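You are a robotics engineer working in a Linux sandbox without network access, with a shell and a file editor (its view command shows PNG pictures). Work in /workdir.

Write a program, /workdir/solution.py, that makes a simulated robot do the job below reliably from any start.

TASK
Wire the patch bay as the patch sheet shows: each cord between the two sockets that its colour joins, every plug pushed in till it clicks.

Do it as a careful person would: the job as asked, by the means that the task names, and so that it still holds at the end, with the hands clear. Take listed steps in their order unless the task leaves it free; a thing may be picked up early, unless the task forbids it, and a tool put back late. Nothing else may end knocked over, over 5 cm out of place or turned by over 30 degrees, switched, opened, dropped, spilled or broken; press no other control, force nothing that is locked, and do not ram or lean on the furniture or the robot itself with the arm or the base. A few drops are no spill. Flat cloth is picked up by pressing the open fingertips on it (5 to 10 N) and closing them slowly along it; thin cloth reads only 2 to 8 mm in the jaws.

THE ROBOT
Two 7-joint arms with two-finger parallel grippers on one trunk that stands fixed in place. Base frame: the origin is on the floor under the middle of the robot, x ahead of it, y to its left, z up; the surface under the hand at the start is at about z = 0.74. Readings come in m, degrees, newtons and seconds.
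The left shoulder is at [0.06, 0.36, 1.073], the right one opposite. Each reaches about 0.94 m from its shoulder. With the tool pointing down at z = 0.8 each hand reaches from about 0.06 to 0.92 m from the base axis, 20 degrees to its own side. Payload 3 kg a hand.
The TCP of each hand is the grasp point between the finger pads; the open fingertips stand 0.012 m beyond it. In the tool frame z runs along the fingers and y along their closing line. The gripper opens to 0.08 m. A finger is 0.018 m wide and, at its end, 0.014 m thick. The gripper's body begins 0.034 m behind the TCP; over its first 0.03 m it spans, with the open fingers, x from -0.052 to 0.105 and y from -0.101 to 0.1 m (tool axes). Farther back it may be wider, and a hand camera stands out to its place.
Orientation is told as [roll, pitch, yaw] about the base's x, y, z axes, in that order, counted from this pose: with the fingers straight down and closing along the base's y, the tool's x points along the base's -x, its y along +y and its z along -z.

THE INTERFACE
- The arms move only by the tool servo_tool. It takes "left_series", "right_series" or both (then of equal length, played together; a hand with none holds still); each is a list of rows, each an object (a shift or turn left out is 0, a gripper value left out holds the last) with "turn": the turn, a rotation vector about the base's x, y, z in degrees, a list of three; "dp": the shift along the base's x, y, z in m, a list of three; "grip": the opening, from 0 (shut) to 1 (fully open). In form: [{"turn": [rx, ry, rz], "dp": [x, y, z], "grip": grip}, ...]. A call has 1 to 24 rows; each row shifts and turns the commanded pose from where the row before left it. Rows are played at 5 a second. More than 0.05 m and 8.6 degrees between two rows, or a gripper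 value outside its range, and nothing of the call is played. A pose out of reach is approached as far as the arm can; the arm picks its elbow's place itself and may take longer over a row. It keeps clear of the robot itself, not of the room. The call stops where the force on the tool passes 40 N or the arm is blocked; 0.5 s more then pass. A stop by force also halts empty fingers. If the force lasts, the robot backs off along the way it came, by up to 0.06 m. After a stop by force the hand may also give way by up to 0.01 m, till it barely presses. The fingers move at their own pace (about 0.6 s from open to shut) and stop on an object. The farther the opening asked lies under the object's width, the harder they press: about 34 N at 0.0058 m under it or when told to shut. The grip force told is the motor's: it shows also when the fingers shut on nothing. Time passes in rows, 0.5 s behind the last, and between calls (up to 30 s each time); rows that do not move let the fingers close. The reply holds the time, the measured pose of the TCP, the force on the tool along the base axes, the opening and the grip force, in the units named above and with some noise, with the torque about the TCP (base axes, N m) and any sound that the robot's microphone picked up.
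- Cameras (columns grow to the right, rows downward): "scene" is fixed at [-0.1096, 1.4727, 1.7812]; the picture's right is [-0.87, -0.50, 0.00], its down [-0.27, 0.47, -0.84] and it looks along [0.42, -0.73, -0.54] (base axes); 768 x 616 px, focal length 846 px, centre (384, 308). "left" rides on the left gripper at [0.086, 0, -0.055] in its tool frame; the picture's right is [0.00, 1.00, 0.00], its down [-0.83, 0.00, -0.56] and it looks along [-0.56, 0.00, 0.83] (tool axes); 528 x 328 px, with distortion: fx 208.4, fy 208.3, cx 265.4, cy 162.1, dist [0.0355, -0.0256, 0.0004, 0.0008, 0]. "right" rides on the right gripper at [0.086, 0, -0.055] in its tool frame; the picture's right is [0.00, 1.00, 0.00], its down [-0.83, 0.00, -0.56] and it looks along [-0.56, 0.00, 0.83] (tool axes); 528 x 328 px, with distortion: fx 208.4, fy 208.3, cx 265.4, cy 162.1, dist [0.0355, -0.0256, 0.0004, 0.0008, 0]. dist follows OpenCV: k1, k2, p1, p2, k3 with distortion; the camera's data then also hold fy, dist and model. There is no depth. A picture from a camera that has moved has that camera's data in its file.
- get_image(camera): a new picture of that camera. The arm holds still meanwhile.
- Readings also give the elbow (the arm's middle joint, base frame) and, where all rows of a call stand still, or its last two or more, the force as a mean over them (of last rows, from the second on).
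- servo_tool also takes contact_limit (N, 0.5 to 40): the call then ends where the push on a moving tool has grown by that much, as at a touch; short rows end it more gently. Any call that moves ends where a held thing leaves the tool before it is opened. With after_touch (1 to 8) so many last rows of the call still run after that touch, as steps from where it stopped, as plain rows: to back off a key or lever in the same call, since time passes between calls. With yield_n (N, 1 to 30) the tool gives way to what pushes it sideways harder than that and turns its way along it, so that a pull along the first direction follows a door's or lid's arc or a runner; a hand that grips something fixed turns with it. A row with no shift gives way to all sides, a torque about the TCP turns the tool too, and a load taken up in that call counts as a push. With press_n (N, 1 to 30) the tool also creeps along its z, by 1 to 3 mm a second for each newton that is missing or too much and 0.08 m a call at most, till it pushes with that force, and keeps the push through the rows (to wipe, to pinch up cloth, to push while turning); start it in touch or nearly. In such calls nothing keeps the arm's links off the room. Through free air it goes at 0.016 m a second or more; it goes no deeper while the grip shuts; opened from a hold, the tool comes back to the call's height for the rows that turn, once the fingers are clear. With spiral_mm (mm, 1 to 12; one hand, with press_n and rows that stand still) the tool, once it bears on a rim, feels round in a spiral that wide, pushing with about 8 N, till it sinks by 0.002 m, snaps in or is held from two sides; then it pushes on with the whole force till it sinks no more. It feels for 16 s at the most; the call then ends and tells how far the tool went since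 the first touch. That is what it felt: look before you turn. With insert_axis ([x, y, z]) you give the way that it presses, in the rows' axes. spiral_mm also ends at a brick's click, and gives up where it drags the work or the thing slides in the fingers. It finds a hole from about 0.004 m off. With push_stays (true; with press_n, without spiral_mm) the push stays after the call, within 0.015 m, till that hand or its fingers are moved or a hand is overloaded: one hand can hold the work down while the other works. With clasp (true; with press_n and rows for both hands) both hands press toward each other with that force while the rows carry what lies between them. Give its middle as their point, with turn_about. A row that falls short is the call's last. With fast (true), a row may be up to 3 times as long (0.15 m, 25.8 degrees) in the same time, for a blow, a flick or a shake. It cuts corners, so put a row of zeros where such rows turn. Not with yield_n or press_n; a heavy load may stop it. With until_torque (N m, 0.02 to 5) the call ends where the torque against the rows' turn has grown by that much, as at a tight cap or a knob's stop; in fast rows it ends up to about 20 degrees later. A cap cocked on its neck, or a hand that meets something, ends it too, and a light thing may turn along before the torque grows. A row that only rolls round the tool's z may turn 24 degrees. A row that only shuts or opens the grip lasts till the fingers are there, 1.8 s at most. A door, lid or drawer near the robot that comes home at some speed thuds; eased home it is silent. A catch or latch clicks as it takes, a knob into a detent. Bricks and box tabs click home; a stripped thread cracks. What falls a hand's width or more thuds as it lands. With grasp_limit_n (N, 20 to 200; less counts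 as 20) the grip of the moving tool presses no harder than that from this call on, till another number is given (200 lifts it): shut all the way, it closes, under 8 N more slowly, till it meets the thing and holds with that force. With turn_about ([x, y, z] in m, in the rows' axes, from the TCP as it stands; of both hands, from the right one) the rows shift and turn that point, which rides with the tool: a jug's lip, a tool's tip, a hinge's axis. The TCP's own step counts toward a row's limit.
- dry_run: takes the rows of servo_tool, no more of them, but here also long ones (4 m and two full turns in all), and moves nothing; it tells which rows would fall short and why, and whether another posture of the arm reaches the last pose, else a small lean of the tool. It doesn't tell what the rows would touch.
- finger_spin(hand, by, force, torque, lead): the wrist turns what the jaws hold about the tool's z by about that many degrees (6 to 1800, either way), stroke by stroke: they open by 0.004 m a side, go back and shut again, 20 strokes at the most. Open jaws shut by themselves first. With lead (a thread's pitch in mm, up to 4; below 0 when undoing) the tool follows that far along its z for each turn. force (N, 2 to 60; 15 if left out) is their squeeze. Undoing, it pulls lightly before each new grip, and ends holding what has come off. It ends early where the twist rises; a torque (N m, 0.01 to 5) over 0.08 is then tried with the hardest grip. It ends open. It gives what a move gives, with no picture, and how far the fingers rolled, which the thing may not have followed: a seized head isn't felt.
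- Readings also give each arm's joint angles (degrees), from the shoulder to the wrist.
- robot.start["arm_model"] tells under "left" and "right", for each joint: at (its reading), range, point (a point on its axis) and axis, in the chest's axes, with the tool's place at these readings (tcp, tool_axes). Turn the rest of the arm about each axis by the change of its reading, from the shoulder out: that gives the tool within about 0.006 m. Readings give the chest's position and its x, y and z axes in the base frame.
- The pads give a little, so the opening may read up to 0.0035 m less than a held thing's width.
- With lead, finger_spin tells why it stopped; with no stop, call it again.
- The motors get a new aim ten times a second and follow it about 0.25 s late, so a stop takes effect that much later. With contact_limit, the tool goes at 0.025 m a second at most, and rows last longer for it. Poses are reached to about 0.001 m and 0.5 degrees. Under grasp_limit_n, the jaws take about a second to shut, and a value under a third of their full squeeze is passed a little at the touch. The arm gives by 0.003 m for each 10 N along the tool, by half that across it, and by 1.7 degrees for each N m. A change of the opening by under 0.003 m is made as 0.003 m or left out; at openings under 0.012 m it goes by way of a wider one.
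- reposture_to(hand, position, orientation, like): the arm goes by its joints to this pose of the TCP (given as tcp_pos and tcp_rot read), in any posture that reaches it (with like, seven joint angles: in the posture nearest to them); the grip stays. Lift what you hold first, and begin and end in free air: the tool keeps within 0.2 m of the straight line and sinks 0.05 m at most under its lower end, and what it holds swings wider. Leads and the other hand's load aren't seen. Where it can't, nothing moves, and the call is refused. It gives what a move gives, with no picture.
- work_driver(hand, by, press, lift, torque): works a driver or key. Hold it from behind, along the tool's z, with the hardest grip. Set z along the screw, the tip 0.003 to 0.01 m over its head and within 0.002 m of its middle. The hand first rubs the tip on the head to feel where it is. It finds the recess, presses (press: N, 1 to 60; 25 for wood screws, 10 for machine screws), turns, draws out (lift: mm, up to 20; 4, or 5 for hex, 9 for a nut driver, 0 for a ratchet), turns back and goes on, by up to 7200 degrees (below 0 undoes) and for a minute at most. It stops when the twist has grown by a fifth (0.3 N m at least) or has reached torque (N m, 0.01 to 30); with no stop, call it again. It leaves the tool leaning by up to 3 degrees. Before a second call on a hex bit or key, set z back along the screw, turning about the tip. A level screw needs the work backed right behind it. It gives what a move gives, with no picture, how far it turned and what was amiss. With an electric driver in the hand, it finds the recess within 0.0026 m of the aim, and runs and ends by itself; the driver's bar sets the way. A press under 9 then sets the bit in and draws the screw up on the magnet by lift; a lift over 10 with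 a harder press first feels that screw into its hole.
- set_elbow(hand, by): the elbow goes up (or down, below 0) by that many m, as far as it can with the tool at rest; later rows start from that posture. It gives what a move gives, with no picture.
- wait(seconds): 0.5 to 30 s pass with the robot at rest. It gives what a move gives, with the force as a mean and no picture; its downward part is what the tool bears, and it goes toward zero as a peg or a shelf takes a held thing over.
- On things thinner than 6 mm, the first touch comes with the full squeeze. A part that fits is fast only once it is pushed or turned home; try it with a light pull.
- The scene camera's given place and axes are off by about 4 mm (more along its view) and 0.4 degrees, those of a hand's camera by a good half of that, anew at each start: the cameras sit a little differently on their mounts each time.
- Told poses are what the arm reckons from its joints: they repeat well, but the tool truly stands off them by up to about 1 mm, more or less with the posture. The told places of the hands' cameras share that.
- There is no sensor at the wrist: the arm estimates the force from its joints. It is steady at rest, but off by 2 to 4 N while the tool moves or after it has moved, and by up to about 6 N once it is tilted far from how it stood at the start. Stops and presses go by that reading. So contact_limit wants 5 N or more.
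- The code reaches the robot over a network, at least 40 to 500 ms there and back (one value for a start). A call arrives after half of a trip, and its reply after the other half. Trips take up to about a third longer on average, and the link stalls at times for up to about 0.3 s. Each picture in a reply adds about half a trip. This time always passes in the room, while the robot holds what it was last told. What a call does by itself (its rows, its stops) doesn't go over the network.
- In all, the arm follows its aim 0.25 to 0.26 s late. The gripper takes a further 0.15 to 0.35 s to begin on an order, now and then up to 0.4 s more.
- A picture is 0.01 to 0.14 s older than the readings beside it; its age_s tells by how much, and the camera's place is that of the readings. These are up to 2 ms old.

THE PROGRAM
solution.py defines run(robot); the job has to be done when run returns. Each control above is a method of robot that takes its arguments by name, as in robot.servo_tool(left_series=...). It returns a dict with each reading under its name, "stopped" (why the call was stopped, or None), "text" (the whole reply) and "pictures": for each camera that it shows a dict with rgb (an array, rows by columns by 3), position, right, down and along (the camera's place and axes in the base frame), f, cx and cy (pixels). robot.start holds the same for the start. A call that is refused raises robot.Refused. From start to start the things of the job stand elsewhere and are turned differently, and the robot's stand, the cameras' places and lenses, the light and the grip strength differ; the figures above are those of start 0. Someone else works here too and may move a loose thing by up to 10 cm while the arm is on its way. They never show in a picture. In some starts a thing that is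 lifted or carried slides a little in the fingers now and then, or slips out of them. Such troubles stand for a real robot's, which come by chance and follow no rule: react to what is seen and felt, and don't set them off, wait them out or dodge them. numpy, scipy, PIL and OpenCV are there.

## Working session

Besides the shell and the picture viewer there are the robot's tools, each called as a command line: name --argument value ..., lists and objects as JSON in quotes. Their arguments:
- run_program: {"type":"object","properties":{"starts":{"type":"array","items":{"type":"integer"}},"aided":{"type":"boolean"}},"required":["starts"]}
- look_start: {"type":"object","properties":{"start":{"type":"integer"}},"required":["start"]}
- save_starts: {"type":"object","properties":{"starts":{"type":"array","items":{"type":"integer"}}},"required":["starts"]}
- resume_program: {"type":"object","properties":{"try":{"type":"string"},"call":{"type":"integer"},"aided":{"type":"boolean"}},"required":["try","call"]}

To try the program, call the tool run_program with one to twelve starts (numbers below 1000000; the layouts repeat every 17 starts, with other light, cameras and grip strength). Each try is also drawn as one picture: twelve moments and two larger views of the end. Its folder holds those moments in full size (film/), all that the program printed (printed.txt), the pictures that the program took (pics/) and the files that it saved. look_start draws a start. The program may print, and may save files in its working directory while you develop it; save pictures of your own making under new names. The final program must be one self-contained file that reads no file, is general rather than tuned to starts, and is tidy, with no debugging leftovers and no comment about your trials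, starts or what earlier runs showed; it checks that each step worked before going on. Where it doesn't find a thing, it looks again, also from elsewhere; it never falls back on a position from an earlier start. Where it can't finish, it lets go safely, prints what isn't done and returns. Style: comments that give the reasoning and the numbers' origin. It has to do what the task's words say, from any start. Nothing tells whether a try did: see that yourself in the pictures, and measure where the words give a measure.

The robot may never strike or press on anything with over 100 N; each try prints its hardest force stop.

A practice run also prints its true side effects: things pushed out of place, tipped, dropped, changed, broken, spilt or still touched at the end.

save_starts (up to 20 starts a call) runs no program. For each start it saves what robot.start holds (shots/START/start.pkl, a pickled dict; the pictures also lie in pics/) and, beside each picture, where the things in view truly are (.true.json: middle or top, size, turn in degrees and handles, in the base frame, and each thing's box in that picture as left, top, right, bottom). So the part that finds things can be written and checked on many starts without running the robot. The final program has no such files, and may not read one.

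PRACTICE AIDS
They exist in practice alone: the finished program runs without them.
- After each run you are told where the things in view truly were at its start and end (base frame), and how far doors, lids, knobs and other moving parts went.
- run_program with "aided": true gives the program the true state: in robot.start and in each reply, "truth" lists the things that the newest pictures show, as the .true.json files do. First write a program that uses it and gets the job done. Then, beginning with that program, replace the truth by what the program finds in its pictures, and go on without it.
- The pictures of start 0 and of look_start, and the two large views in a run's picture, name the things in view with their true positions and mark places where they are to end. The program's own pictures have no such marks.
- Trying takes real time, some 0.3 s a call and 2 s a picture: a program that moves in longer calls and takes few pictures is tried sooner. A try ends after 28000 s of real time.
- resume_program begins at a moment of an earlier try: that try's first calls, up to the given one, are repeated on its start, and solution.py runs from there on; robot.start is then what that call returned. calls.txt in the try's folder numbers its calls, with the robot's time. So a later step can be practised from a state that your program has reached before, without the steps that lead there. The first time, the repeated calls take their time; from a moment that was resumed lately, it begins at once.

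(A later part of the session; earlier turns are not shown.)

```bash
cd /workdir && cat src/10_base.py src/20_view.py src/30_bay.py src/35_sheet.py
```

```text
import contextlib
import itertools

import cv2
import numpy as np
from scipy import ndimage, optimize
from scipy.spatial.transform import Rotation

# ---------------------------------------------------------------------------
# Geometry
# ---------------------------------------------------------------------------

UP = np.array([0.0, 0.0, 1.0])
FINGERS_DOWN = np.diag([-1.0, 1.0, -1.0])     # the tool's axes at roll = pitch = yaw = 0
SIDE = {"left": 1, "right": -1}               # sign of y on each hand's own side
OTHER = {"left": "right", "right": "left"}
MID_YAW = {"left": -78, "right": 78}          # the wrists turn about 165 degrees either way from here
YAW_SEAM = {"left": 120, "right": 240}        # out of their reach: there the count of the yaw jumps by a full turn
CAMERA_AT = np.array([0.086, 0.0, -0.055])    # hand camera in the tool frame (data sheet)
CAMERA_ALONG = np.array([-0.56, 0.0, 0.83])
FULL_OPENING = 0.08
TABLE = 0.74


def unit(v):
    v = np.asarray(v, float)
    return v / np.maximum(np.linalg.norm(v, axis=-1, keepdims=True), 1e-12)


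def turn(axis, degrees):
    return Rotation.from_rotvec(unit(axis) * np.radians(degrees)).as_matrix()


def tool_axes(angles):
    """Tool orientation for (yaw, pitch, roll); a positive pitch lifts the camera and leans the hand away from it."""
    return Rotation.from_euler("ZYX", angles, degrees=True).as_matrix() @ FINGERS_DOWN


def wrist_range(hand, yaws):
    """Yaws counted the way that the wrist turns."""
    return YAW_SEAM[hand] - (YAW_SEAM[hand] - np.asarray(yaws, float)) % 360


def as_pose(hand, position, axes):
    """[x, y, z, yaw, pitch, roll]"""
    angles = Rotation.from_matrix(axes @ FINGERS_DOWN).as_euler("ZYX", degrees=True)
    angles[..., 0] = wrist_range(hand, angles[..., 0])
    return np.concatenate([position, angles], -1)


def shifted(pose, by):
    return pose + np.concatenate([by, np.zeros_like(by)], -1)


def heading(v):
    return np.degrees(np.arctan2(v[1], v[0]))


def angle_between(a, b):
    return np.degrees(np.arccos(np.clip(np.dot(unit(a), unit(b)), -1, 1)))


def grid(*axes):
    return np.stack(np.meshgrid(*axes, indexing="ij"), -1)


def tool_pose(reply, hand):
    axes = Rotation.from_euler("xyz", reply[hand + "_tcp_rot"], degrees=True).as_matrix()
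    return np.array(reply[hand + "_tcp_pos"], float), axes @ FINGERS_DOWN


# ---------------------------------------------------------------------------
# Pictures
# ---------------------------------------------------------------------------

class View:
    """One picture of a hand camera, with its lens, its place and the hand's pose."""

    def __init__(self, picture, hand, reading, mount):
        self.hand = hand
        self.rgb = np.asarray(picture["rgb"], np.float32)
        self.focal = np.array([picture["f"], picture.get("fy", picture["f"])])
        self.centre = np.array([picture["cx"], picture["cy"]])
        self.dist = np.array(picture.get("dist", np.zeros(5)), float)
        u, _, vt = np.linalg.svd(np.array([picture[k] for k in ("right", "down", "along")], float))
        self.told = np.array(picture["position"], float), u @ vt
        self.tcp, self.tool = tool_pose(reading, hand)
        self.opening = reading[hand + "_gripper_width"]
        self.remount(mount)
        self.free = self._unhidden()

    def remount(self, mount):
        """Correct the told camera pose by a shift (m) and a turn (rad) in the camera's axes."""
        place, axes = self.told
        self.place = place + mount[:3] @ axes
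        self.axes = Rotation.from_rotvec(mount[3:]).as_matrix() @ axes

    def project(self, points):
        """Pixels of base-frame points; points behind or far beside the lens land off the picture."""
        p = (np.asarray(points) - self.place) @ self.axes.T
        depth = np.maximum(p[..., 2], 1e-4)
        x, y = p[..., 0] / depth, p[..., 1] / depth
        r2 = np.minimum(x * x + y * y, 2.6)       # the polynomial folds back past the corners
        k1, k2, p1, p2, k3 = self.dist
        gain = 1 + r2 * (k1 + r2 * (k2 + r2 * k3))
        bent = np.stack([x * gain + 2 * p1 * x * y + p2 * (r2 + 2 * x * x),
                         y * gain + p1 * (r2 + 2 * y * y) + 2 * p2 * x * y], -1)
        return np.clip(bent * self.focal + self.centre, -3000, 3000)

    def rays(self, pixels):
        lens = np.array([[self.focal[0], 0, self.centre[0]], [0, self.focal[1], self.centre[1]], [0, 0, 1]])
        pixels = np.asarray(pixels, float)
        flat = cv2.undistortPoints(pixels.reshape(-1, 1, 2), lens, self.dist)[:, 0]
        return unit(np.c_[flat, np.ones(len(flat))] @ self.axes).reshape(*pixels.shape[:-1], 3)

    def at_height(self, pixels, z):
        rays = self.rays(pixels)
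        return self.place + rays * ((z - self.place[2]) / np.minimum(rays[..., 2:], -1e-3))

    def on_plane(self, frame, axis, level=0.0):
        """For every pixel: where it looks at the plane on which a frame's coordinate `axis` is `level`, in that frame."""
        rows, columns = self.free.shape
        rays = self.rays(grid(np.arange(columns), np.arange(rows)).swapaxes(0, 1)) @ frame.axes
        eye = frame.local(self.place)
        reach = (level - eye[axis]) / (rays[..., axis] + 1e-12)
        return eye + rays * np.where(reach > 0, reach, 1e3)[..., None]

    def look_up(self, image, points):
        """Values of a picture-sized array at base-frame points, 0 off the picture."""
        return sample(image, self.project(points))

    def _unhidden(self):
        """1 where the hand's own fingers and palm do not cover the picture."""
        mask = np.ones(self.rgb.shape[:2], np.uint8)
        for sign in (1, -1):
            for near, far in zip(FINGER_SECTIONS, FINGER_SECTIONS[1:]):
                corners = [(x, sign * (self.opening / 2 + y), z) for z, half, inner, outer in (near, far)
                           for x in (-half, half) for y in (inner, outer)]
                pixels = self.project(self.tcp + np.array(corners) @ self.tool.T)
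                cv2.fillConvexPoly(mask, cv2.convexHull(np.round(pixels).astype(np.int32)), 0)
        mask[-8:] = 0
        return cv2.erode(mask, np.ones((5, 5), np.uint8)).astype(np.float32)


def sample(image, pixels):
    flat = pixels.reshape(-1, 2).astype(np.float32)
    padded = np.pad(flat, ((0, -len(flat) % 512), (0, 0))).reshape(-1, 512, 2)    # remap wants a 2-D map
    values = cv2.remap(image, padded, None, cv2.INTER_LINEAR).reshape(-1, *image.shape[2:])
    return values[:len(flat)].reshape(*pixels.shape[:-1], *image.shape[2:])


# A finger's cross-sections from tip to root: z, half width, inner and outer y beyond half the opening.
FINGER_SECTIONS = [(0.012, 0.009, 0.0, 0.0145), (-0.007, 0.009, 0.0, 0.015),
                   (-0.009, 0.009, 0.007, 0.016), (-0.026, 0.0105, 0.012, 0.027),
                   (-0.045, 0.0105, 0.012, 0.027)]


# ---------------------------------------------------------------------------
# The patch bay, and the cameras' mounts
# ---------------------------------------------------------------------------

BACK, FRONT = 0, 1            # rows; a socket is (row, column), column 0 at the robot's left
COLUMNS = 8
PITCH, ROW_GAP = 0.043, 0.056                 # socket spacing, measured in pictures like all sizes here
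BAY_HALF = np.array([0.066, 0.185])           # half depth and half length of the case
BAY_TOP = TABLE + 0.048
LABEL_BAND = (0.044, 0.060)                   # distance of the cream label strips from the middle line
SOCKETS = list(itertools.product((BACK, FRONT), range(COLUMNS)))


class Frame:
    """A level frame: x points away from the robot, y to its left."""

    def __init__(self, x, y, z, yaw):
        self.origin, self.yaw, self.axes = np.array([x, y, z]), yaw, turn(UP, yaw)

    def world(self, local):
        return self.origin + np.asarray(local, float) @ self.axes.T

    def local(self, points):
        return (np.asarray(points, float) - self.origin) @ self.axes


class Bay(Frame):
    """The origin is the middle of the top face."""

    def socket(self, socket):
        row, column = socket
        return self.world([(0.5 - row) * ROW_GAP, ((COLUMNS - 1) / 2 - column) * PITCH, 0])


def from_above(view, image, xs, ys, z):
    return view.look_up(image, grid(xs, ys, [z])[:, :, 0])


def find_bay(views):
    """Rough pose: a black case with two cream strips, matched in the pictures as seen from above."""
    step = 0.002
    xs, ys = np.arange(0.35, 0.95, step), np.arange(-0.45, 0.45, step)
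    total, weight = 0, 1e-6
    for view in views:
        grey = view.rgb.mean(2)
        seen = from_above(view, view.free, xs, ys, BAY_TOP)
        table = np.median(grey[view.free > 0])
        total += seen * np.clip(from_above(view, grey, xs, ys, BAY_TOP) / table - 0.75, -0.25, 0.25) * 4
        weight += seen
    light = (total / np.maximum(weight, 1)).astype(np.float32)
    best = (0, None)
    patch = grid(np.arange(-90, 91) * step, np.arange(-110, 111) * step, [0])[:, :, 0]
    for yaw in np.arange(-35, 35.1, 1.0):
        x, y = np.abs(patch @ turn(UP, yaw)).transpose(2, 0, 1)[:2]
        strips = (x > LABEL_BAND[0]) & (x < LABEL_BAND[1]) & (y < COLUMNS * PITCH / 2)
        case = (x < BAY_HALF[0]) & (y < BAY_HALF[1])
        rim = (x < BAY_HALF[0]) & (y < BAY_HALF[1] + 0.03) & ~case
        template = (strips * 2.0 - case + rim).astype(np.float32)
        score = cv2.filter2D(light, -1, template / np.abs(template).sum(), borderType=cv2.BORDER_CONSTANT)
        i, j = np.unravel_index(score.argmax(), score.shape)
        best = max(best, (score[i, j], Bay(xs[i], ys[j], BAY_TOP, yaw)), key=lambda b: b[0])
    return best[1] if best[0] > 0.4 else None


def find_socket(view, near, reach):
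    """Pixel of the empty socket (a bright ring round a dark hole) within `reach` of a point, or None."""
    step, half = 0.0004, 28
    if (view.place - near)[2] < 0.45 * np.linalg.norm(view.place - near):
        return None                                               # too flat a view to centre a ring in
    span = np.arange(-half - round(reach / step), half + round(reach / step) + 1) * step
    xs, ys = near[0] + span, near[1] + span
    if from_above(view, view.free, xs[::6], ys[::6], near[2]).mean() < 0.97:
        return None
    grey = from_above(view, view.rgb.mean(2), xs, ys, near[2])
    dark = np.percentile(grey, 35)
    # The metal shines on one side only; clipping keeps that from pulling the centre.
    ring = np.clip((grey - dark) / (0.9 * dark + 5), -0.3, 1).astype(np.float32)
    radius = np.linalg.norm(grid(*[np.arange(-half, half + 1) * step] * 2), axis=2)
    template = cv2.GaussianBlur(((radius < 0.0076) - 1.3 * (radius < 0.0033)).astype(np.float32), (0, 0), 2)
    score = cv2.matchTemplate(ring, template, cv2.TM_CCOEFF_NORMED)
    i, j = np.unravel_index(score.argmax(), score.shape)
    if score[i, j] < 0.7 or min(i, j) == 0 or max(i, j) == len(score) - 1:
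        return None
    di, dj = [(a - c) / (2 * (a - 2 * b + c)) for a, b, c in (score[i - 1:i + 2, j], score[i, j - 1:j + 2])]
    return view.project([xs[half + i] + di * step, ys[half + j] + dj * step, near[2]])


PAD_MIDDLE = np.array([-0.0021, 0.046, 0.003])   # what the centroid of an open pad's outline stands for


def find_pads(view):
    """[(base-frame point, pixel)] of the open hand's black pads, where they stand against a light ground."""
    grey = cv2.GaussianBlur(view.rgb.mean(2), (0, 0), 0.7)
    found = []
    for sign in (1, -1):
        point = view.tcp + view.tool @ (PAD_MIDDLE * [1, sign, 1])
        u, v = np.round(view.project(point)).astype(int)
        patch = grey[v - 42:v + 43, u - 36:u + 37]
        pad = np.percentile(patch[32:53, 29:44], 75)
        labels, _ = ndimage.label(ndimage.binary_opening(patch < 1.5 * pad, iterations=2))
        blob = labels == labels[42, 36]
        if 1450 < blob.sum() < 2150 and not (blob[[0, -1]].any() or blob[:, [0, -1]].any()):
            found.append((point, np.array(ndimage.center_of_mass(blob))[::-1] + [u - 36, v - 42]))
    return found


def fit_bay(bay, views):
    """Fit the bay and both cameras' mounts to the sockets and pads seen. Returns (bay, mounts) or None."""
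    pads = [find_pads(view) for view in views]
    start = np.r_[bay.origin, bay.yaw, np.zeros(12)]
    # The cameras sit about 2 mm (more along the view) and 0.25 degrees off their told poses.
    prior = np.r_[1, 1, 0.001, 100, np.tile([0.002, 0.002, 0.004, 0.004, 0.004, 0.004], 2)]

    def unpack(x):
        mounts = {"left": x[4:10], "right": x[10:]}
        for view in views:
            view.remount(mounts[view.hand])
        return Bay(*x[:4]), mounts

    def misfit(x):
        trial, _ = unpack(x)
        errors = [(x - start) / prior]
        for view, sockets, marks in zip(views, seen, pads):
            pairs = [(trial.socket(s), pixel) for s, pixel in sockets] + marks
            if pairs:
                points, pixels = map(np.array, zip(*pairs))
                errors.append((view.project(points) - pixels).ravel() / 0.8)
        return np.concatenate(errors)

    x = start
    for reach in (0.009, 0.004):
        bay, _ = unpack(x)
        seen = [[(s, pixel) for s in SOCKETS if (pixel := find_socket(view, bay.socket(s), reach)) is not None]
                for view in views]
        x = optimize.least_squares(misfit, x, x_scale=np.minimum(prior, 1), loss="soft_l1").x
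    # Both end columns have to be seen, or the fit could sit a whole column off.
    columns = {s[1] for sockets in seen for s, _ in sockets}
    if len(columns) < COLUMNS or sum(map(len, seen)) < 24:
        return None
    fit_bay.debug = seen, pads, misfit(x)[16:]
    return unpack(x)


# ---------------------------------------------------------------------------
# Colours, and the patch sheet
# ---------------------------------------------------------------------------

# Hue, its tolerance (degrees) and saturation of the cords, once the picture is balanced to grey.
HUES = {"red": (2, 9, 0.62), "orange": (22, 10, 0.74), "yellow": (48, 13, 0.74),
        "green": (131, 35, 0.5), "blue": (224, 30, 0.59)}
COLOURS = [*HUES, "white"]


def balanced(view):
    """The picture divided by the table's grey: table, wall and case are all near neutral."""
    seen = view.rgb[view.free > 0][::7]
    return view.rgb / np.median(seen[seen.mean(1) > 0.5 * np.percentile(seen.mean(1), 80)], 0)


def colour_shares(rgb):
    """{colour: how much of each pixel it covers, 0 to 1} for a balanced picture; "grey" is the lack of any hue."""
    hue = cv2.cvtColor(cv2.GaussianBlur(rgb, (0, 0), 0.7), cv2.COLOR_RGB2HSV)[..., 0]
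    value = rgb.max(2)
    saturation = (value - rgb.min(2)) / np.maximum(value, 0.2 + 0.5 * value)     # damps the grain in the dark
    shares = {"grey": np.clip(3 - saturation / 0.08, 0, 1)}
    for colour, (middle, width, full) in HUES.items():
        off = np.abs((hue - middle + 180) % 360 - 180)
        shares[colour] = np.clip(3.5 - 3 * off / width, 0, 1) * np.clip((saturation / full - 0.2) / 0.6, 0, 1)
    return shares


PANEL_HALF = (0.195, 0.112)                   # the sheet's dark panel: half width, half height
DOT_PITCH, DOT_GAP = 0.048, 0.12              # the dots on it that stand for the sockets
SHEET_HALF_WIDTH, SHEET_SPAN = 0.21, (-0.14, 0.17)    # the whole sheet, from the panel's middle
SHEET_HEIGHT, SHEET_LEAN = TABLE + 0.122, 30


class Sheet(Frame):
    """The origin is the panel's middle; z runs up the leaning face and x into it."""

    def __init__(self, x, y, z, yaw, lean):
        super().__init__(x, y, z, yaw)
        self.axes = self.axes @ turn([0, 1, 0], lean)

    def dot(self, socket):
        row, column = socket
        return self.world([0, ((COLUMNS - 1) / 2 - column) * DOT_PITCH, (0.5 - row) * DOT_GAP])


def dark_quadrilaterals(view):
    """Corner pixels (upper left, upper right, lower left, lower right) of large dark shapes."""
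    grey = balanced(view).mean(2)
    for level in (0.75, 0.65, 0.85):
        dark = ((grey < level) & (view.free > 0)).astype(np.uint8)
        for outline in cv2.findContours(dark, cv2.RETR_LIST, cv2.CHAIN_APPROX_SIMPLE)[0]:
            hull = cv2.convexHull(outline)
            corners = cv2.approxPolyDP(hull, 0.02 * cv2.arcLength(hull, True), True)[:, 0]
            if len(corners) == 4 and cv2.contourArea(corners) > 5000:
                rays = view.rays(corners)
                top_first = np.argsort(-rays[:, 2] / np.abs(rays[:, 0]))
                order = [i for pair in top_first.reshape(2, 2) for i in sorted(pair, key=lambda i: -rays[i, 1])]
                yield corners[order]


def read_dots(view, sheet):
    """{colour: its two sockets}, or None unless every dot is clearly a colour or an empty ring."""
    rgb = balanced(view)
    shares = colour_shares(rgb)
    grey = rgb.mean(2)
    paper = np.median(view.look_up(grey, sheet.world([(0, y, -PANEL_HALF[1] - 0.01) for y in (-0.1, 0, 0.1)])))
    disc = grid([0], [-0.002, 0, 0.002], [-0.002, 0, 0.002]).reshape(-1, 3) @ sheet.axes.T
    wiring = {}
    for socket in SOCKETS:
        points = sheet.dot(socket) + disc
        if view.look_up(view.free, points).min() < 1:
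            return None
        colour = max(HUES, key=lambda c: view.look_up(shares[c], points).mean())
        if view.look_up(shares[colour], points).mean() < 0.5:
            # A white dot is filled, an unused socket's ring has a black middle.
            colour = "white" if view.look_up(grey, points).min() > 0.7 * paper else None
        if colour:
            wiring.setdefault(colour, []).append(socket)
    return wiring if len(wiring) > 1 and all(len(ends) == 2 for ends in wiring.values()) else None


def read_sheet(view):
    """(sheet, wiring) from one picture, or None."""
    model = np.array([(0, y * PANEL_HALF[0], z * PANEL_HALF[1]) for z in (1, -1) for y in (1, -1)])
    for corners in dark_quadrilaterals(view):
        def misfit(x):
            errors = (view.project(Sheet(*x).world(model)) - corners).ravel()
            return np.r_[errors, (x[2] - SHEET_HEIGHT) / 0.003, x[4] - SHEET_LEAN]

        fit = optimize.least_squares(misfit, [*view.at_height(corners.mean(0), SHEET_HEIGHT), 0, SHEET_LEAN],
                                     x_scale=[0.01, 0.01, 0.01, 1, 1])
        if np.abs(fit.fun).max() < 2.5 and (wiring := read_dots(view, Sheet(*fit.x))):
            return Sheet(*fit.x), wiring
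    return None
```

```bash
cd /workdir && cat src/40_plug.py
```

```text
# ---------------------------------------------------------------------------
# Plugs
# ---------------------------------------------------------------------------

# Places along a plug, from the middle of its barrel towards the tip.
TIP, RING, SHOULDER, HEEL, TAIL = 0.045, 0.0356, 0.016, -0.016, -0.028       # RING is the pin's black insulator
PIN_LENGTH, SEATED_HEIGHT = TIP - SHOULDER, SHOULDER - TAIL
BARREL, PIN = 0.007, 0.0032                   # radii
FIT_SHORT = 0.002                             # blur rounds the shoulder off, so a fitted outline lies this far back
LYING = TABLE + BARREL                        # height of a plug's axis when it lies flat
TABLE_EXTENT = ((0.28, 1.0), (-0.85, 0.85))   # where plugs are looked for


class Plug:
    def __init__(self, colour, middle, pin, score=1.0):
        self.colour, self.middle, self.pin, self.score = colour, np.asarray(middle, float), unit(pin), score

    def at(self, along):
        return self.middle + np.multiply.outer(along, self.pin)


def local_median(grey, size):
    return cv2.medianBlur(np.clip(grey * 128, 0, 255).astype(np.uint8), size) / np.float32(128)


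def table_brightness(view, grey, bare):
    """The table's grey round each pixel: a median over 0.07 m, which plugs and cords don't sway but shadows do."""
    size = 2 * int(np.clip(0.035 * view.focal[0] / (view.place[2] - TABLE), 15, 60)) + 1
    chequer = np.indices(grey.shape).sum(0) % 2 * 2           # as many lows as highs leave a median as it is
    median = local_median(np.where(bare, grey, chequer), size)
    enough = cv2.blur(bare.astype(np.float32), (size, size)) > 0.15
    return np.where(enough, np.clip(median, 0.45, 2), 1).astype(np.float32)


def add_evidence(view, bay, sheet):
    """Give the view a map for each colour: +1 on that colour, -1 off it, 0 where the picture can't tell."""
    rgb = balanced(view)
    shares = colour_shares(rgb)
    coloured = np.minimum(sum(shares[colour] for colour in HUES), 1)
    _, y, z = np.moveaxis(view.on_plane(sheet, 0), 2, 0)
    known = (view.free > 0) & ~((np.abs(y) < SHEET_HALF_WIDTH + 0.005) & (z > SHEET_SPAN[0]) & (z < SHEET_SPAN[1]))
    top = np.abs(view.on_plane(bay, 2)[..., :2])
    case = (top < BAY_HALF + 0.002).all(2)
    # The label strips and the sockets' rings are as light as a white plug.
    printed = case & ((np.abs(top[..., 0] - np.mean(LABEL_BAND)) < np.ptp(LABEL_BAND) / 2 + 0.002)
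                      | (np.hypot(top[..., 0] - ROW_GAP / 2, top[..., 1] % PITCH - PITCH / 2) < 0.009))
    view.grey = rgb.mean(2)
    table = table_brightness(view, view.grey, known & ~case & (coloured < 0.2) & (view.grey > 0.45))
    table[case] = 0.55                        # over the dark case, white in shade stands out as well
    # White is 1.6 times as light as the table on top, and about 1.2 times towards its flanks.
    shares["white"] = np.clip((view.grey / table - 1.05) / 0.3, 0, 1) * shares["grey"]
    view.evidence = {}
    for colour in COLOURS:
        share = shares[colour]
        covered = np.clip(coloured - (share if colour in HUES else 0), 0, 1)      # another cord may lie on top
        signed = (2 * share - 1 + covered) * (known if colour in HUES else known & ~printed)
        view.evidence[colour] = cv2.GaussianBlur(np.clip(signed, -1, 1).astype(np.float32), (0, 0), 0.6)
    view.shares, view.coloured, view.known = shares, coloured, known.astype(np.float32)


WHITE_LIFT = 0.0035
# The outline of barrel and cone as (place along the plug, radius).
FLANK = np.array([(s, BARREL) for s in np.linspace(0.014, -0.014, 7)]
                 + [(-0.0185, 0.0052), (-0.022, 0.0043), (-0.0255, 0.0035)])


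def outline_score(views, colour, middles, pins):
    """How well plugs at these poses match the pictures: about 0.8 for a plug, 0.35 for bare cord."""
    total = weight = 0
    along, radius = FLANK.T
    shown = middles
    if colour == "white":         # only its lit upper side stands out from the table
        shown, radius = middles + WHITE_LIFT * (UP - pins[:, 2:] * pins), radius * 0.92
    for view in views:
        sight = shown - view.place
        distance = np.linalg.norm(sight, axis=1, keepdims=True)
        sight = sight / distance
        end_on = (sight * pins).sum(1, keepdims=True)
        across = unit(np.cross(pins, sight))
        ahead = unit(pins - end_on * sight)                       # the pin's direction in the picture
        rim = np.cross(across, pins) * -np.sign(end_on)           # the side of the shoulder that shows foremost
        margin = np.maximum(1.3 * distance / view.focal[0], 0.001)
        axis = shown[:, None] + along[:, None] * pins[:, None]
        inside, outside = [axis[:, ::2]], []
        for side in (1, -1):
            inside.append(axis + side * (radius - margin)[..., None] * across[:, None])
            outside.append(axis + side * (radius + margin)[..., None] * across[:, None])
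            for spread in (0.7, 0.8, 0.9):
                edge = shown + SHOULDER * pins + radius[0] * (side * spread * across + np.sqrt(1 - spread ** 2) * rim)
                inside.append((edge - margin * ahead - side * 0.5 * margin * across)[:, None])
                outside.append((edge + margin * ahead)[:, None])
        inside, outside = np.concatenate(inside, 1), np.concatenate(outside, 1)
        values = view.look_up(view.evidence[colour], np.concatenate([inside, outside], 1))
        count = inside.shape[1]
        nearness = 1 / distance.mean()                            # a nearer picture tells more
        total = total + nearness * (values[:, :count].mean(1) - values[:, count:].mean(1)) / 2
        weight += nearness
    slope = np.abs(pins[:, 2])
    lowest = np.minimum(middles[:, 2] - SHOULDER * slope - BARREL * np.sqrt(1 - np.minimum(slope, 1) ** 2),
                        middles[:, 2] + TIP * pins[:, 2])
    return total / weight - 30 * np.maximum(TABLE - 0.001 - lowest, 0)


def pin_score(views, plug):
    """0 to 1: a bare metal pin stands out ahead of the barrel, and ends at the tip."""
    scores = []
    for view in views:
        across = unit(np.cross(plug.pin, plug.middle - view.place))
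        axis = plug.at(np.r_[np.linspace(0.021, 0.033, 5), 0.041, np.linspace(0.051, 0.057, 3)])
        strip = axis[:, None] + np.array([-6, -2, -1, 0, 1, 2, 6])[:, None] * 0.001 * across
        if view.look_up(view.known, axis).mean() < 0.7:
            continue
        grey = view.look_up(view.grey, strip)
        contrast = np.minimum(*[np.abs(grey[:, 1:-1] - grey[:, [k]]).max(1) for k in (0, -1)])
        metal = np.clip(contrast / 0.25 - 0.3, 0, 1) * (1 - view.look_up(view.coloured, axis))
        scores.append(metal[:6].mean() * (1 - 0.7 * metal[6:].min()))
    return np.mean(scores) if scores else 0.5


def climb(score, start, spread, samples=160):
    """The best parameters near `start`: sample round the estimate, move to the best eighth, and narrow in."""
    random = np.random.default_rng(0)
    mean, spread = np.array(start, float), np.diag(spread)
    for _ in range(8):
        trials = mean + random.standard_normal((samples, len(mean))) @ spread
        best = trials[np.argsort(-score(trials))[:20]]
        steps, mean = best - (mean + best.mean(0)) / 2, best.mean(0)
        spread = np.linalg.cholesky(steps.T @ steps / len(best) * 1.2 + 1e-14 * np.eye(len(mean))).T
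    return mean


def refine(views, plug, shift, tilt, level=False):
    """The best pose nearby; with `level` the plug keeps its height and slope."""
    def score(poses):
        return outline_score(views, plug.colour, poses[:, :3], unit(poses[:, 3:]))

    pose = climb(score, np.r_[plug.middle, plug.pin], np.outer([shift, tilt], [1, 1, not level]).ravel())
    return Plug(plug.colour, pose[:3], pose[3:], score(pose[None])[0])


def settle(views, plug):
    """The refined pose; flat on the table if that fits about as well, since two pictures tell a slope only to 5 degrees."""
    plug = refine(views, plug, 0.003, 0.2)
    if plug.middle[2] < LYING + 0.007 and abs(plug.pin[2]) < 0.35:
        flat = refine(views, Plug(plug.colour, [*plug.middle[:2], LYING], plug.pin * [1, 1, 0]), 0.002, 0.05, level=True)
        if flat.score > plug.score - 0.035:
            return flat
    return plug


def barrel_seeds(views, colour):
    """Points where the colour is too thick for a cord in one picture and also shows in the others."""
    soft = [cv2.GaussianBlur(view.evidence[colour], (0, 0), 1.5) for view in views]
    heights = np.arange(LYING, TABLE + 0.2, 0.002)
    seeds = []
    for view, image in zip(views, soft):
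        thickness = cv2.distanceTransform((view.evidence[colour] > 0).astype(np.uint8), cv2.DIST_L2, 5)
        thickness = cv2.GaussianBlur(thickness, (0, 0), 1.5)
        peaks = np.argwhere((thickness == ndimage.maximum_filter(thickness, 9)) & (thickness > 1.5))
        for v, u in peaks[np.argsort(-thickness[tuple(peaks.T)])][:40]:
            points = np.array([view.at_height([u, v], z) for z in heights])
            radius = thickness[v, u] * ((points - view.place) @ view.axes[2]) / view.focal[0]
            fits = (radius > 0.003) & (radius < 0.011) & (points[:, 2] < view.place[2] - 0.05)
            for axis, (low, high) in enumerate(TABLE_EXTENT):
                fits &= (points[:, axis] > low) & (points[:, axis] < high)
            support = sum(other.look_up(values, points) for other, values in zip(views, soft) if other is not view)
            support = np.where(fits, support - 2 * (heights - LYING), -9)
            if support.max() > 0.3:
                seeds.append((support.max() + 200 * radius[support.argmax()], points[support.argmax()]))
    return thinned([point for _, point in sorted(seeds, key=lambda seed: -seed[0])])


def lying_seeds(views, colour):
    """The same at the table's level only, which also serves where two plugs touch and make one patch of colour."""
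    points = grid(*[np.arange(low, high, 0.002) for low, high in TABLE_EXTENT], [LYING])[:, :, 0]
    shown = np.all([view.look_up(view.evidence[colour], points) > 0 for view in views], 0)
    radius = 0.002 * cv2.distanceTransform(shown.astype(np.uint8), cv2.DIST_L2, 5)
    thick = radius > 0.8 * BARREL
    return thinned(points[thick][np.argsort(np.abs(radius[thick] - BARREL))])


def thinned(points):
    """The first eight that lie a barrel's width apart."""
    kept = []
    for point in points:
        if len(kept) < 8 and all(np.linalg.norm(point - other) > 2 * BARREL for other in kept):
            kept.append(point)
    return kept


def sphere(count):
    z = np.linspace(-1, 1, count)
    angle = np.arange(count) * np.pi * (3 - np.sqrt(5))
    return np.c_[np.sqrt(1 - z * z) * np.cos(angle), np.sqrt(1 - z * z) * np.sin(angle), z]


def showing(views, colour, point):
    """The views in which a plug at this point would be in sight."""
    around = point + 0.015 * sphere(12)
    return [view for view in views if np.abs(view.look_up(view.evidence[colour], around)).mean() > 0.35]


def find_plugs(views, colour):
    """The plugs of a colour that at least two of the views show, the best match first."""
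    directions = sphere(400)
    plugs = []
    for seed in barrel_seeds(views, colour) + lying_seeds(views, colour):
        seen = showing(views, colour, seed)
        if len(seen) < 2 or any(np.linalg.norm(p.at([0.008, -0.008, -0.02]) - seed, axis=1).min() < 0.009 for p in plugs):
            continue
        pins = np.tile(directions, (3, 1))
        middles = seed + np.repeat([-0.006, 0, 0.006], len(directions))[:, None] * pins
        best = outline_score(seen, colour, middles, pins).argmax()
        first = settle(seen, Plug(colour, middles[best], pins[best]))
        # Barrel and cone are nearly alike end for end, so the other way round gets its own try.
        both = [first, settle(seen, Plug(colour, first.at(-0.004), -first.pin))]
        for plug in both:
            plug.score += 0.3 * (pin_score(seen, plug) - 1)
        plug = max(both, key=lambda p: p.score)
        if plug.score > 0.3:
            plugs.append(plug)
    # One plug in the first picture and its twin in the second make a ghost in the air. So a line of sight shows only
    # one plug, and one that lies on the table has the better claim to it.
    kept = []
    for plug in sorted(plugs, key=lambda p: 0.1 * (p.middle[2] > LYING + BARREL) - p.score):
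        if all(np.linalg.norm(np.cross(unit(other.middle - view.place), plug.middle - view.place)) > 0.009
               for other in kept for view in views):
            kept.append(plug)
    return sorted(kept, key=lambda p: -p.score)


def find_hanging_white(views, spot):
    """Hanging, a white barrel is as grey as the table. What shows is its dark pin and the lit rim of its heel."""
    maps = []
    for view in views:
        ratio = cv2.GaussianBlur(view.grey, (0, 0), 0.6) / np.maximum(local_median(view.grey, 25), 0.6)
        plain = view.known * (1 - view.coloured) * (ndimage.minimum_filter(local_median(view.grey, 15), 9) > 0.65)
        maps.append([np.float32(plain * np.clip(x, 0, 1)) for x in ((0.9 - ratio) / 0.35, (ratio - 1.03) / 0.25)])
        view.evidence["white"] = np.float32(plain * np.clip(np.abs(ratio - 1) / 0.1 - 0.5, -0.5, 0.4))    # its faint cord

    def score(poses):
        middles, pins, total = poses[:, None, :3], unit(poses[:, None, 3:]), 0
        for view, (dark, light) in zip(views, maps):
            sight = unit(middles - view.place)
            across = unit(np.cross(pins, sight))
            near = np.cross(pins, across)
            hidden = BARREL * np.abs((sight * pins).sum(2) / (sight * near).sum(2))[..., None]    # by the barrel's rim
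            root, tip = middles + (SHOULDER + hidden) * pins, middles + TIP * pins
            bar = root + np.linspace(0.1, 0.9, 6)[:, None] * (tip - root)
            around = [bar + 1.6 * PIN * across, bar - 1.6 * PIN * across, root - 0.002 * pins, tip + 0.003 * pins]
            arc = np.radians(np.linspace(-80, 80, 7))[:, None]
            rim = middles + HEEL * pins + 0.0062 * (np.cos(arc) * near + np.sin(arc) * across)
            total = total + view.look_up(dark, bar).mean(1) - sum(view.look_up(dark, p).mean(1) for p in around) / 3
            total = total + (view.look_up(light, rim) - view.look_up(light, rim + 0.004 * pins)).mean(1)
        return total / (1.5 * len(views))

    # Where both pictures are dark the pin may be. Behind a kink in the cord it hangs up to 65 degrees off plumb.
    points = spot + grid(*[np.arange(-0.09, 0.09, 0.003)] * 2, np.arange(-0.055, 0.06, 0.003))
    darkness = np.min([view.look_up(cv2.GaussianBlur(dark, (0, 0), 2), points) for view, (dark, _) in zip(views, maps)], 0)
    peaks = np.where(darkness == ndimage.maximum_filter(darkness, 7), darkness, 0)
    pins, fits = np.tile(sphere(3000)[:870], (5, 1)), []
    for point in points.reshape(-1, 3)[np.argsort(-peaks.ravel())[:5]]:
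        poses = np.c_[point - np.repeat(np.linspace(0.027, 0.043, 5), 870)[:, None] * pins, pins]
        fits.append(climb(score, poses[score(poses).argmax()], np.repeat([0.0015, 0.04], 3)))
    pose = fits[score(np.array(fits)).argmax()]
    return Plug("white", pose[:3], pose[3:], score(pose[None])[0])


def plug_shows(view, colour, mouth):
    """Whether the foot of a barrel of that colour stands right on a socket. White is judged higher up, where it has
    the dark case behind it instead of the socket's ring."""
    near = unit((view.place - mouth) * [1, 1, 0])
    heights = np.linspace(0.002, 0.007, 4) + 0.011 * (colour == "white")
    face = grid([0.9 * BARREL], [-0.003, 0, 0.003], heights) @ np.array([near, np.cross(UP, near), UP])
    return view.look_up(view.evidence[colour], mouth + face).mean() > 0.2


def off_axis(points, plug):
    """Distance of points from the plug's axis, between its tail and its tip."""
    along = np.clip((points - plug.middle) @ plug.pin, TAIL, TIP)
    return np.linalg.norm(points - plug.at(along), axis=1)


def follow_cord(views, plug):
    """The first 0.2 m of a hanging plug's cord, step by step: where the pictures show it, else towards plumb."""
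    soft = [cv2.GaussianBlur(view.evidence[plug.colour], (0, 0), 1.2) for view in views]
    bends = 0.1 * grid(*[np.arange(-4, 5)] * 3).reshape(-1, 3)
    points, onward = [plug.at(TAIL)], -plug.pin
    for _ in range(25):
        ways = unit(onward + bends)
        seen = sum(view.look_up(image, points[-1] + 0.008 * ways) for view, image in zip(views, soft))
        plumb = unit(np.r_[(plug.middle - points[-1])[:2], 0.08])
        best = ways[(seen - (bends ** 2).sum(1) + 2 * ways @ plumb).argmax()]
        points.append(points[-1] + 0.008 * best)
        onward = unit(onward + best)
    return np.array(points)


def trace_cords(first, second):
    """{colour: points in space, about 5 mm apart}: each pixel is put at the lowest height where both views agree."""
    heights = TABLE + np.arange(0, 0.27, 0.002)
    cords = dict.fromkeys(COLOURS, np.zeros((0, 3)))
    for colour in COLOURS:
        pixels = np.argwhere(first.evidence[colour][::2, ::2] > 0.3)[:, ::-1] * 2
        if len(pixels) == 0:
            continue
        pixels = pixels[::1 + len(pixels) // 1500]
        rays = first.rays(pixels)
        rays = rays[rays[:, 2] < -0.4]
        points = first.place + rays[:, None] * ((heights - first.place[2]) / rays[:, 2:])[..., None]
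        agree = second.look_up(second.evidence[colour], points) > 0.2
        begun = np.cumsum(agree, 1) > 0
        run = agree & (np.cumsum(begun & ~agree, 1) == 0)
        found = (run.sum(1) > 0) & (run.sum(1) < 25)          # a long run: the cord lies along the baseline
        points = (points * run[..., None]).sum(1)[found] / run.sum(1)[found, None]
        for axis, (low, high) in enumerate(TABLE_EXTENT):
            points = points[(points[:, axis] > low) & (points[:, axis] < high)]
        cords[colour] = points[np.unique(np.round(points / 0.005), axis=0, return_index=True)[1]]
    return cords


def cut_short(views, plugs):
    """For each plug of a cord: by what share its unbroken patch of colour is smaller than its twin's, in every view.
    The patch ends where the cord passes under another."""
    shares = []
    for view in views:
        labels, _ = ndimage.label(view.known * view.shares[plugs[0].colour] > 0.45, np.ones((3, 3)))
        pixels = np.round(view.project([plug.middle for plug in plugs])).astype(int)
        patches = ndimage.map_coordinates(labels, pixels.T[::-1], order=0)
        sizes = np.bincount(labels.ravel())[patches]
        shares.append((1 - sizes / sizes.max()) * patches.all())
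    return np.min(shares, 0)


def shows_in_air(views, colour, spot):
    """Over how much of its height the air above a spot on the table shows that colour in all the views."""
    points = spot + grid(*[np.arange(-0.1, 0.1, 0.003)] * 2, np.arange(0.07, 0.22, 0.005))
    shown = np.all([view.look_up(view.evidence[colour], points) > 0.25 for view in views], 0)
    return 0.005 * shown.any((0, 1)).sum()
```

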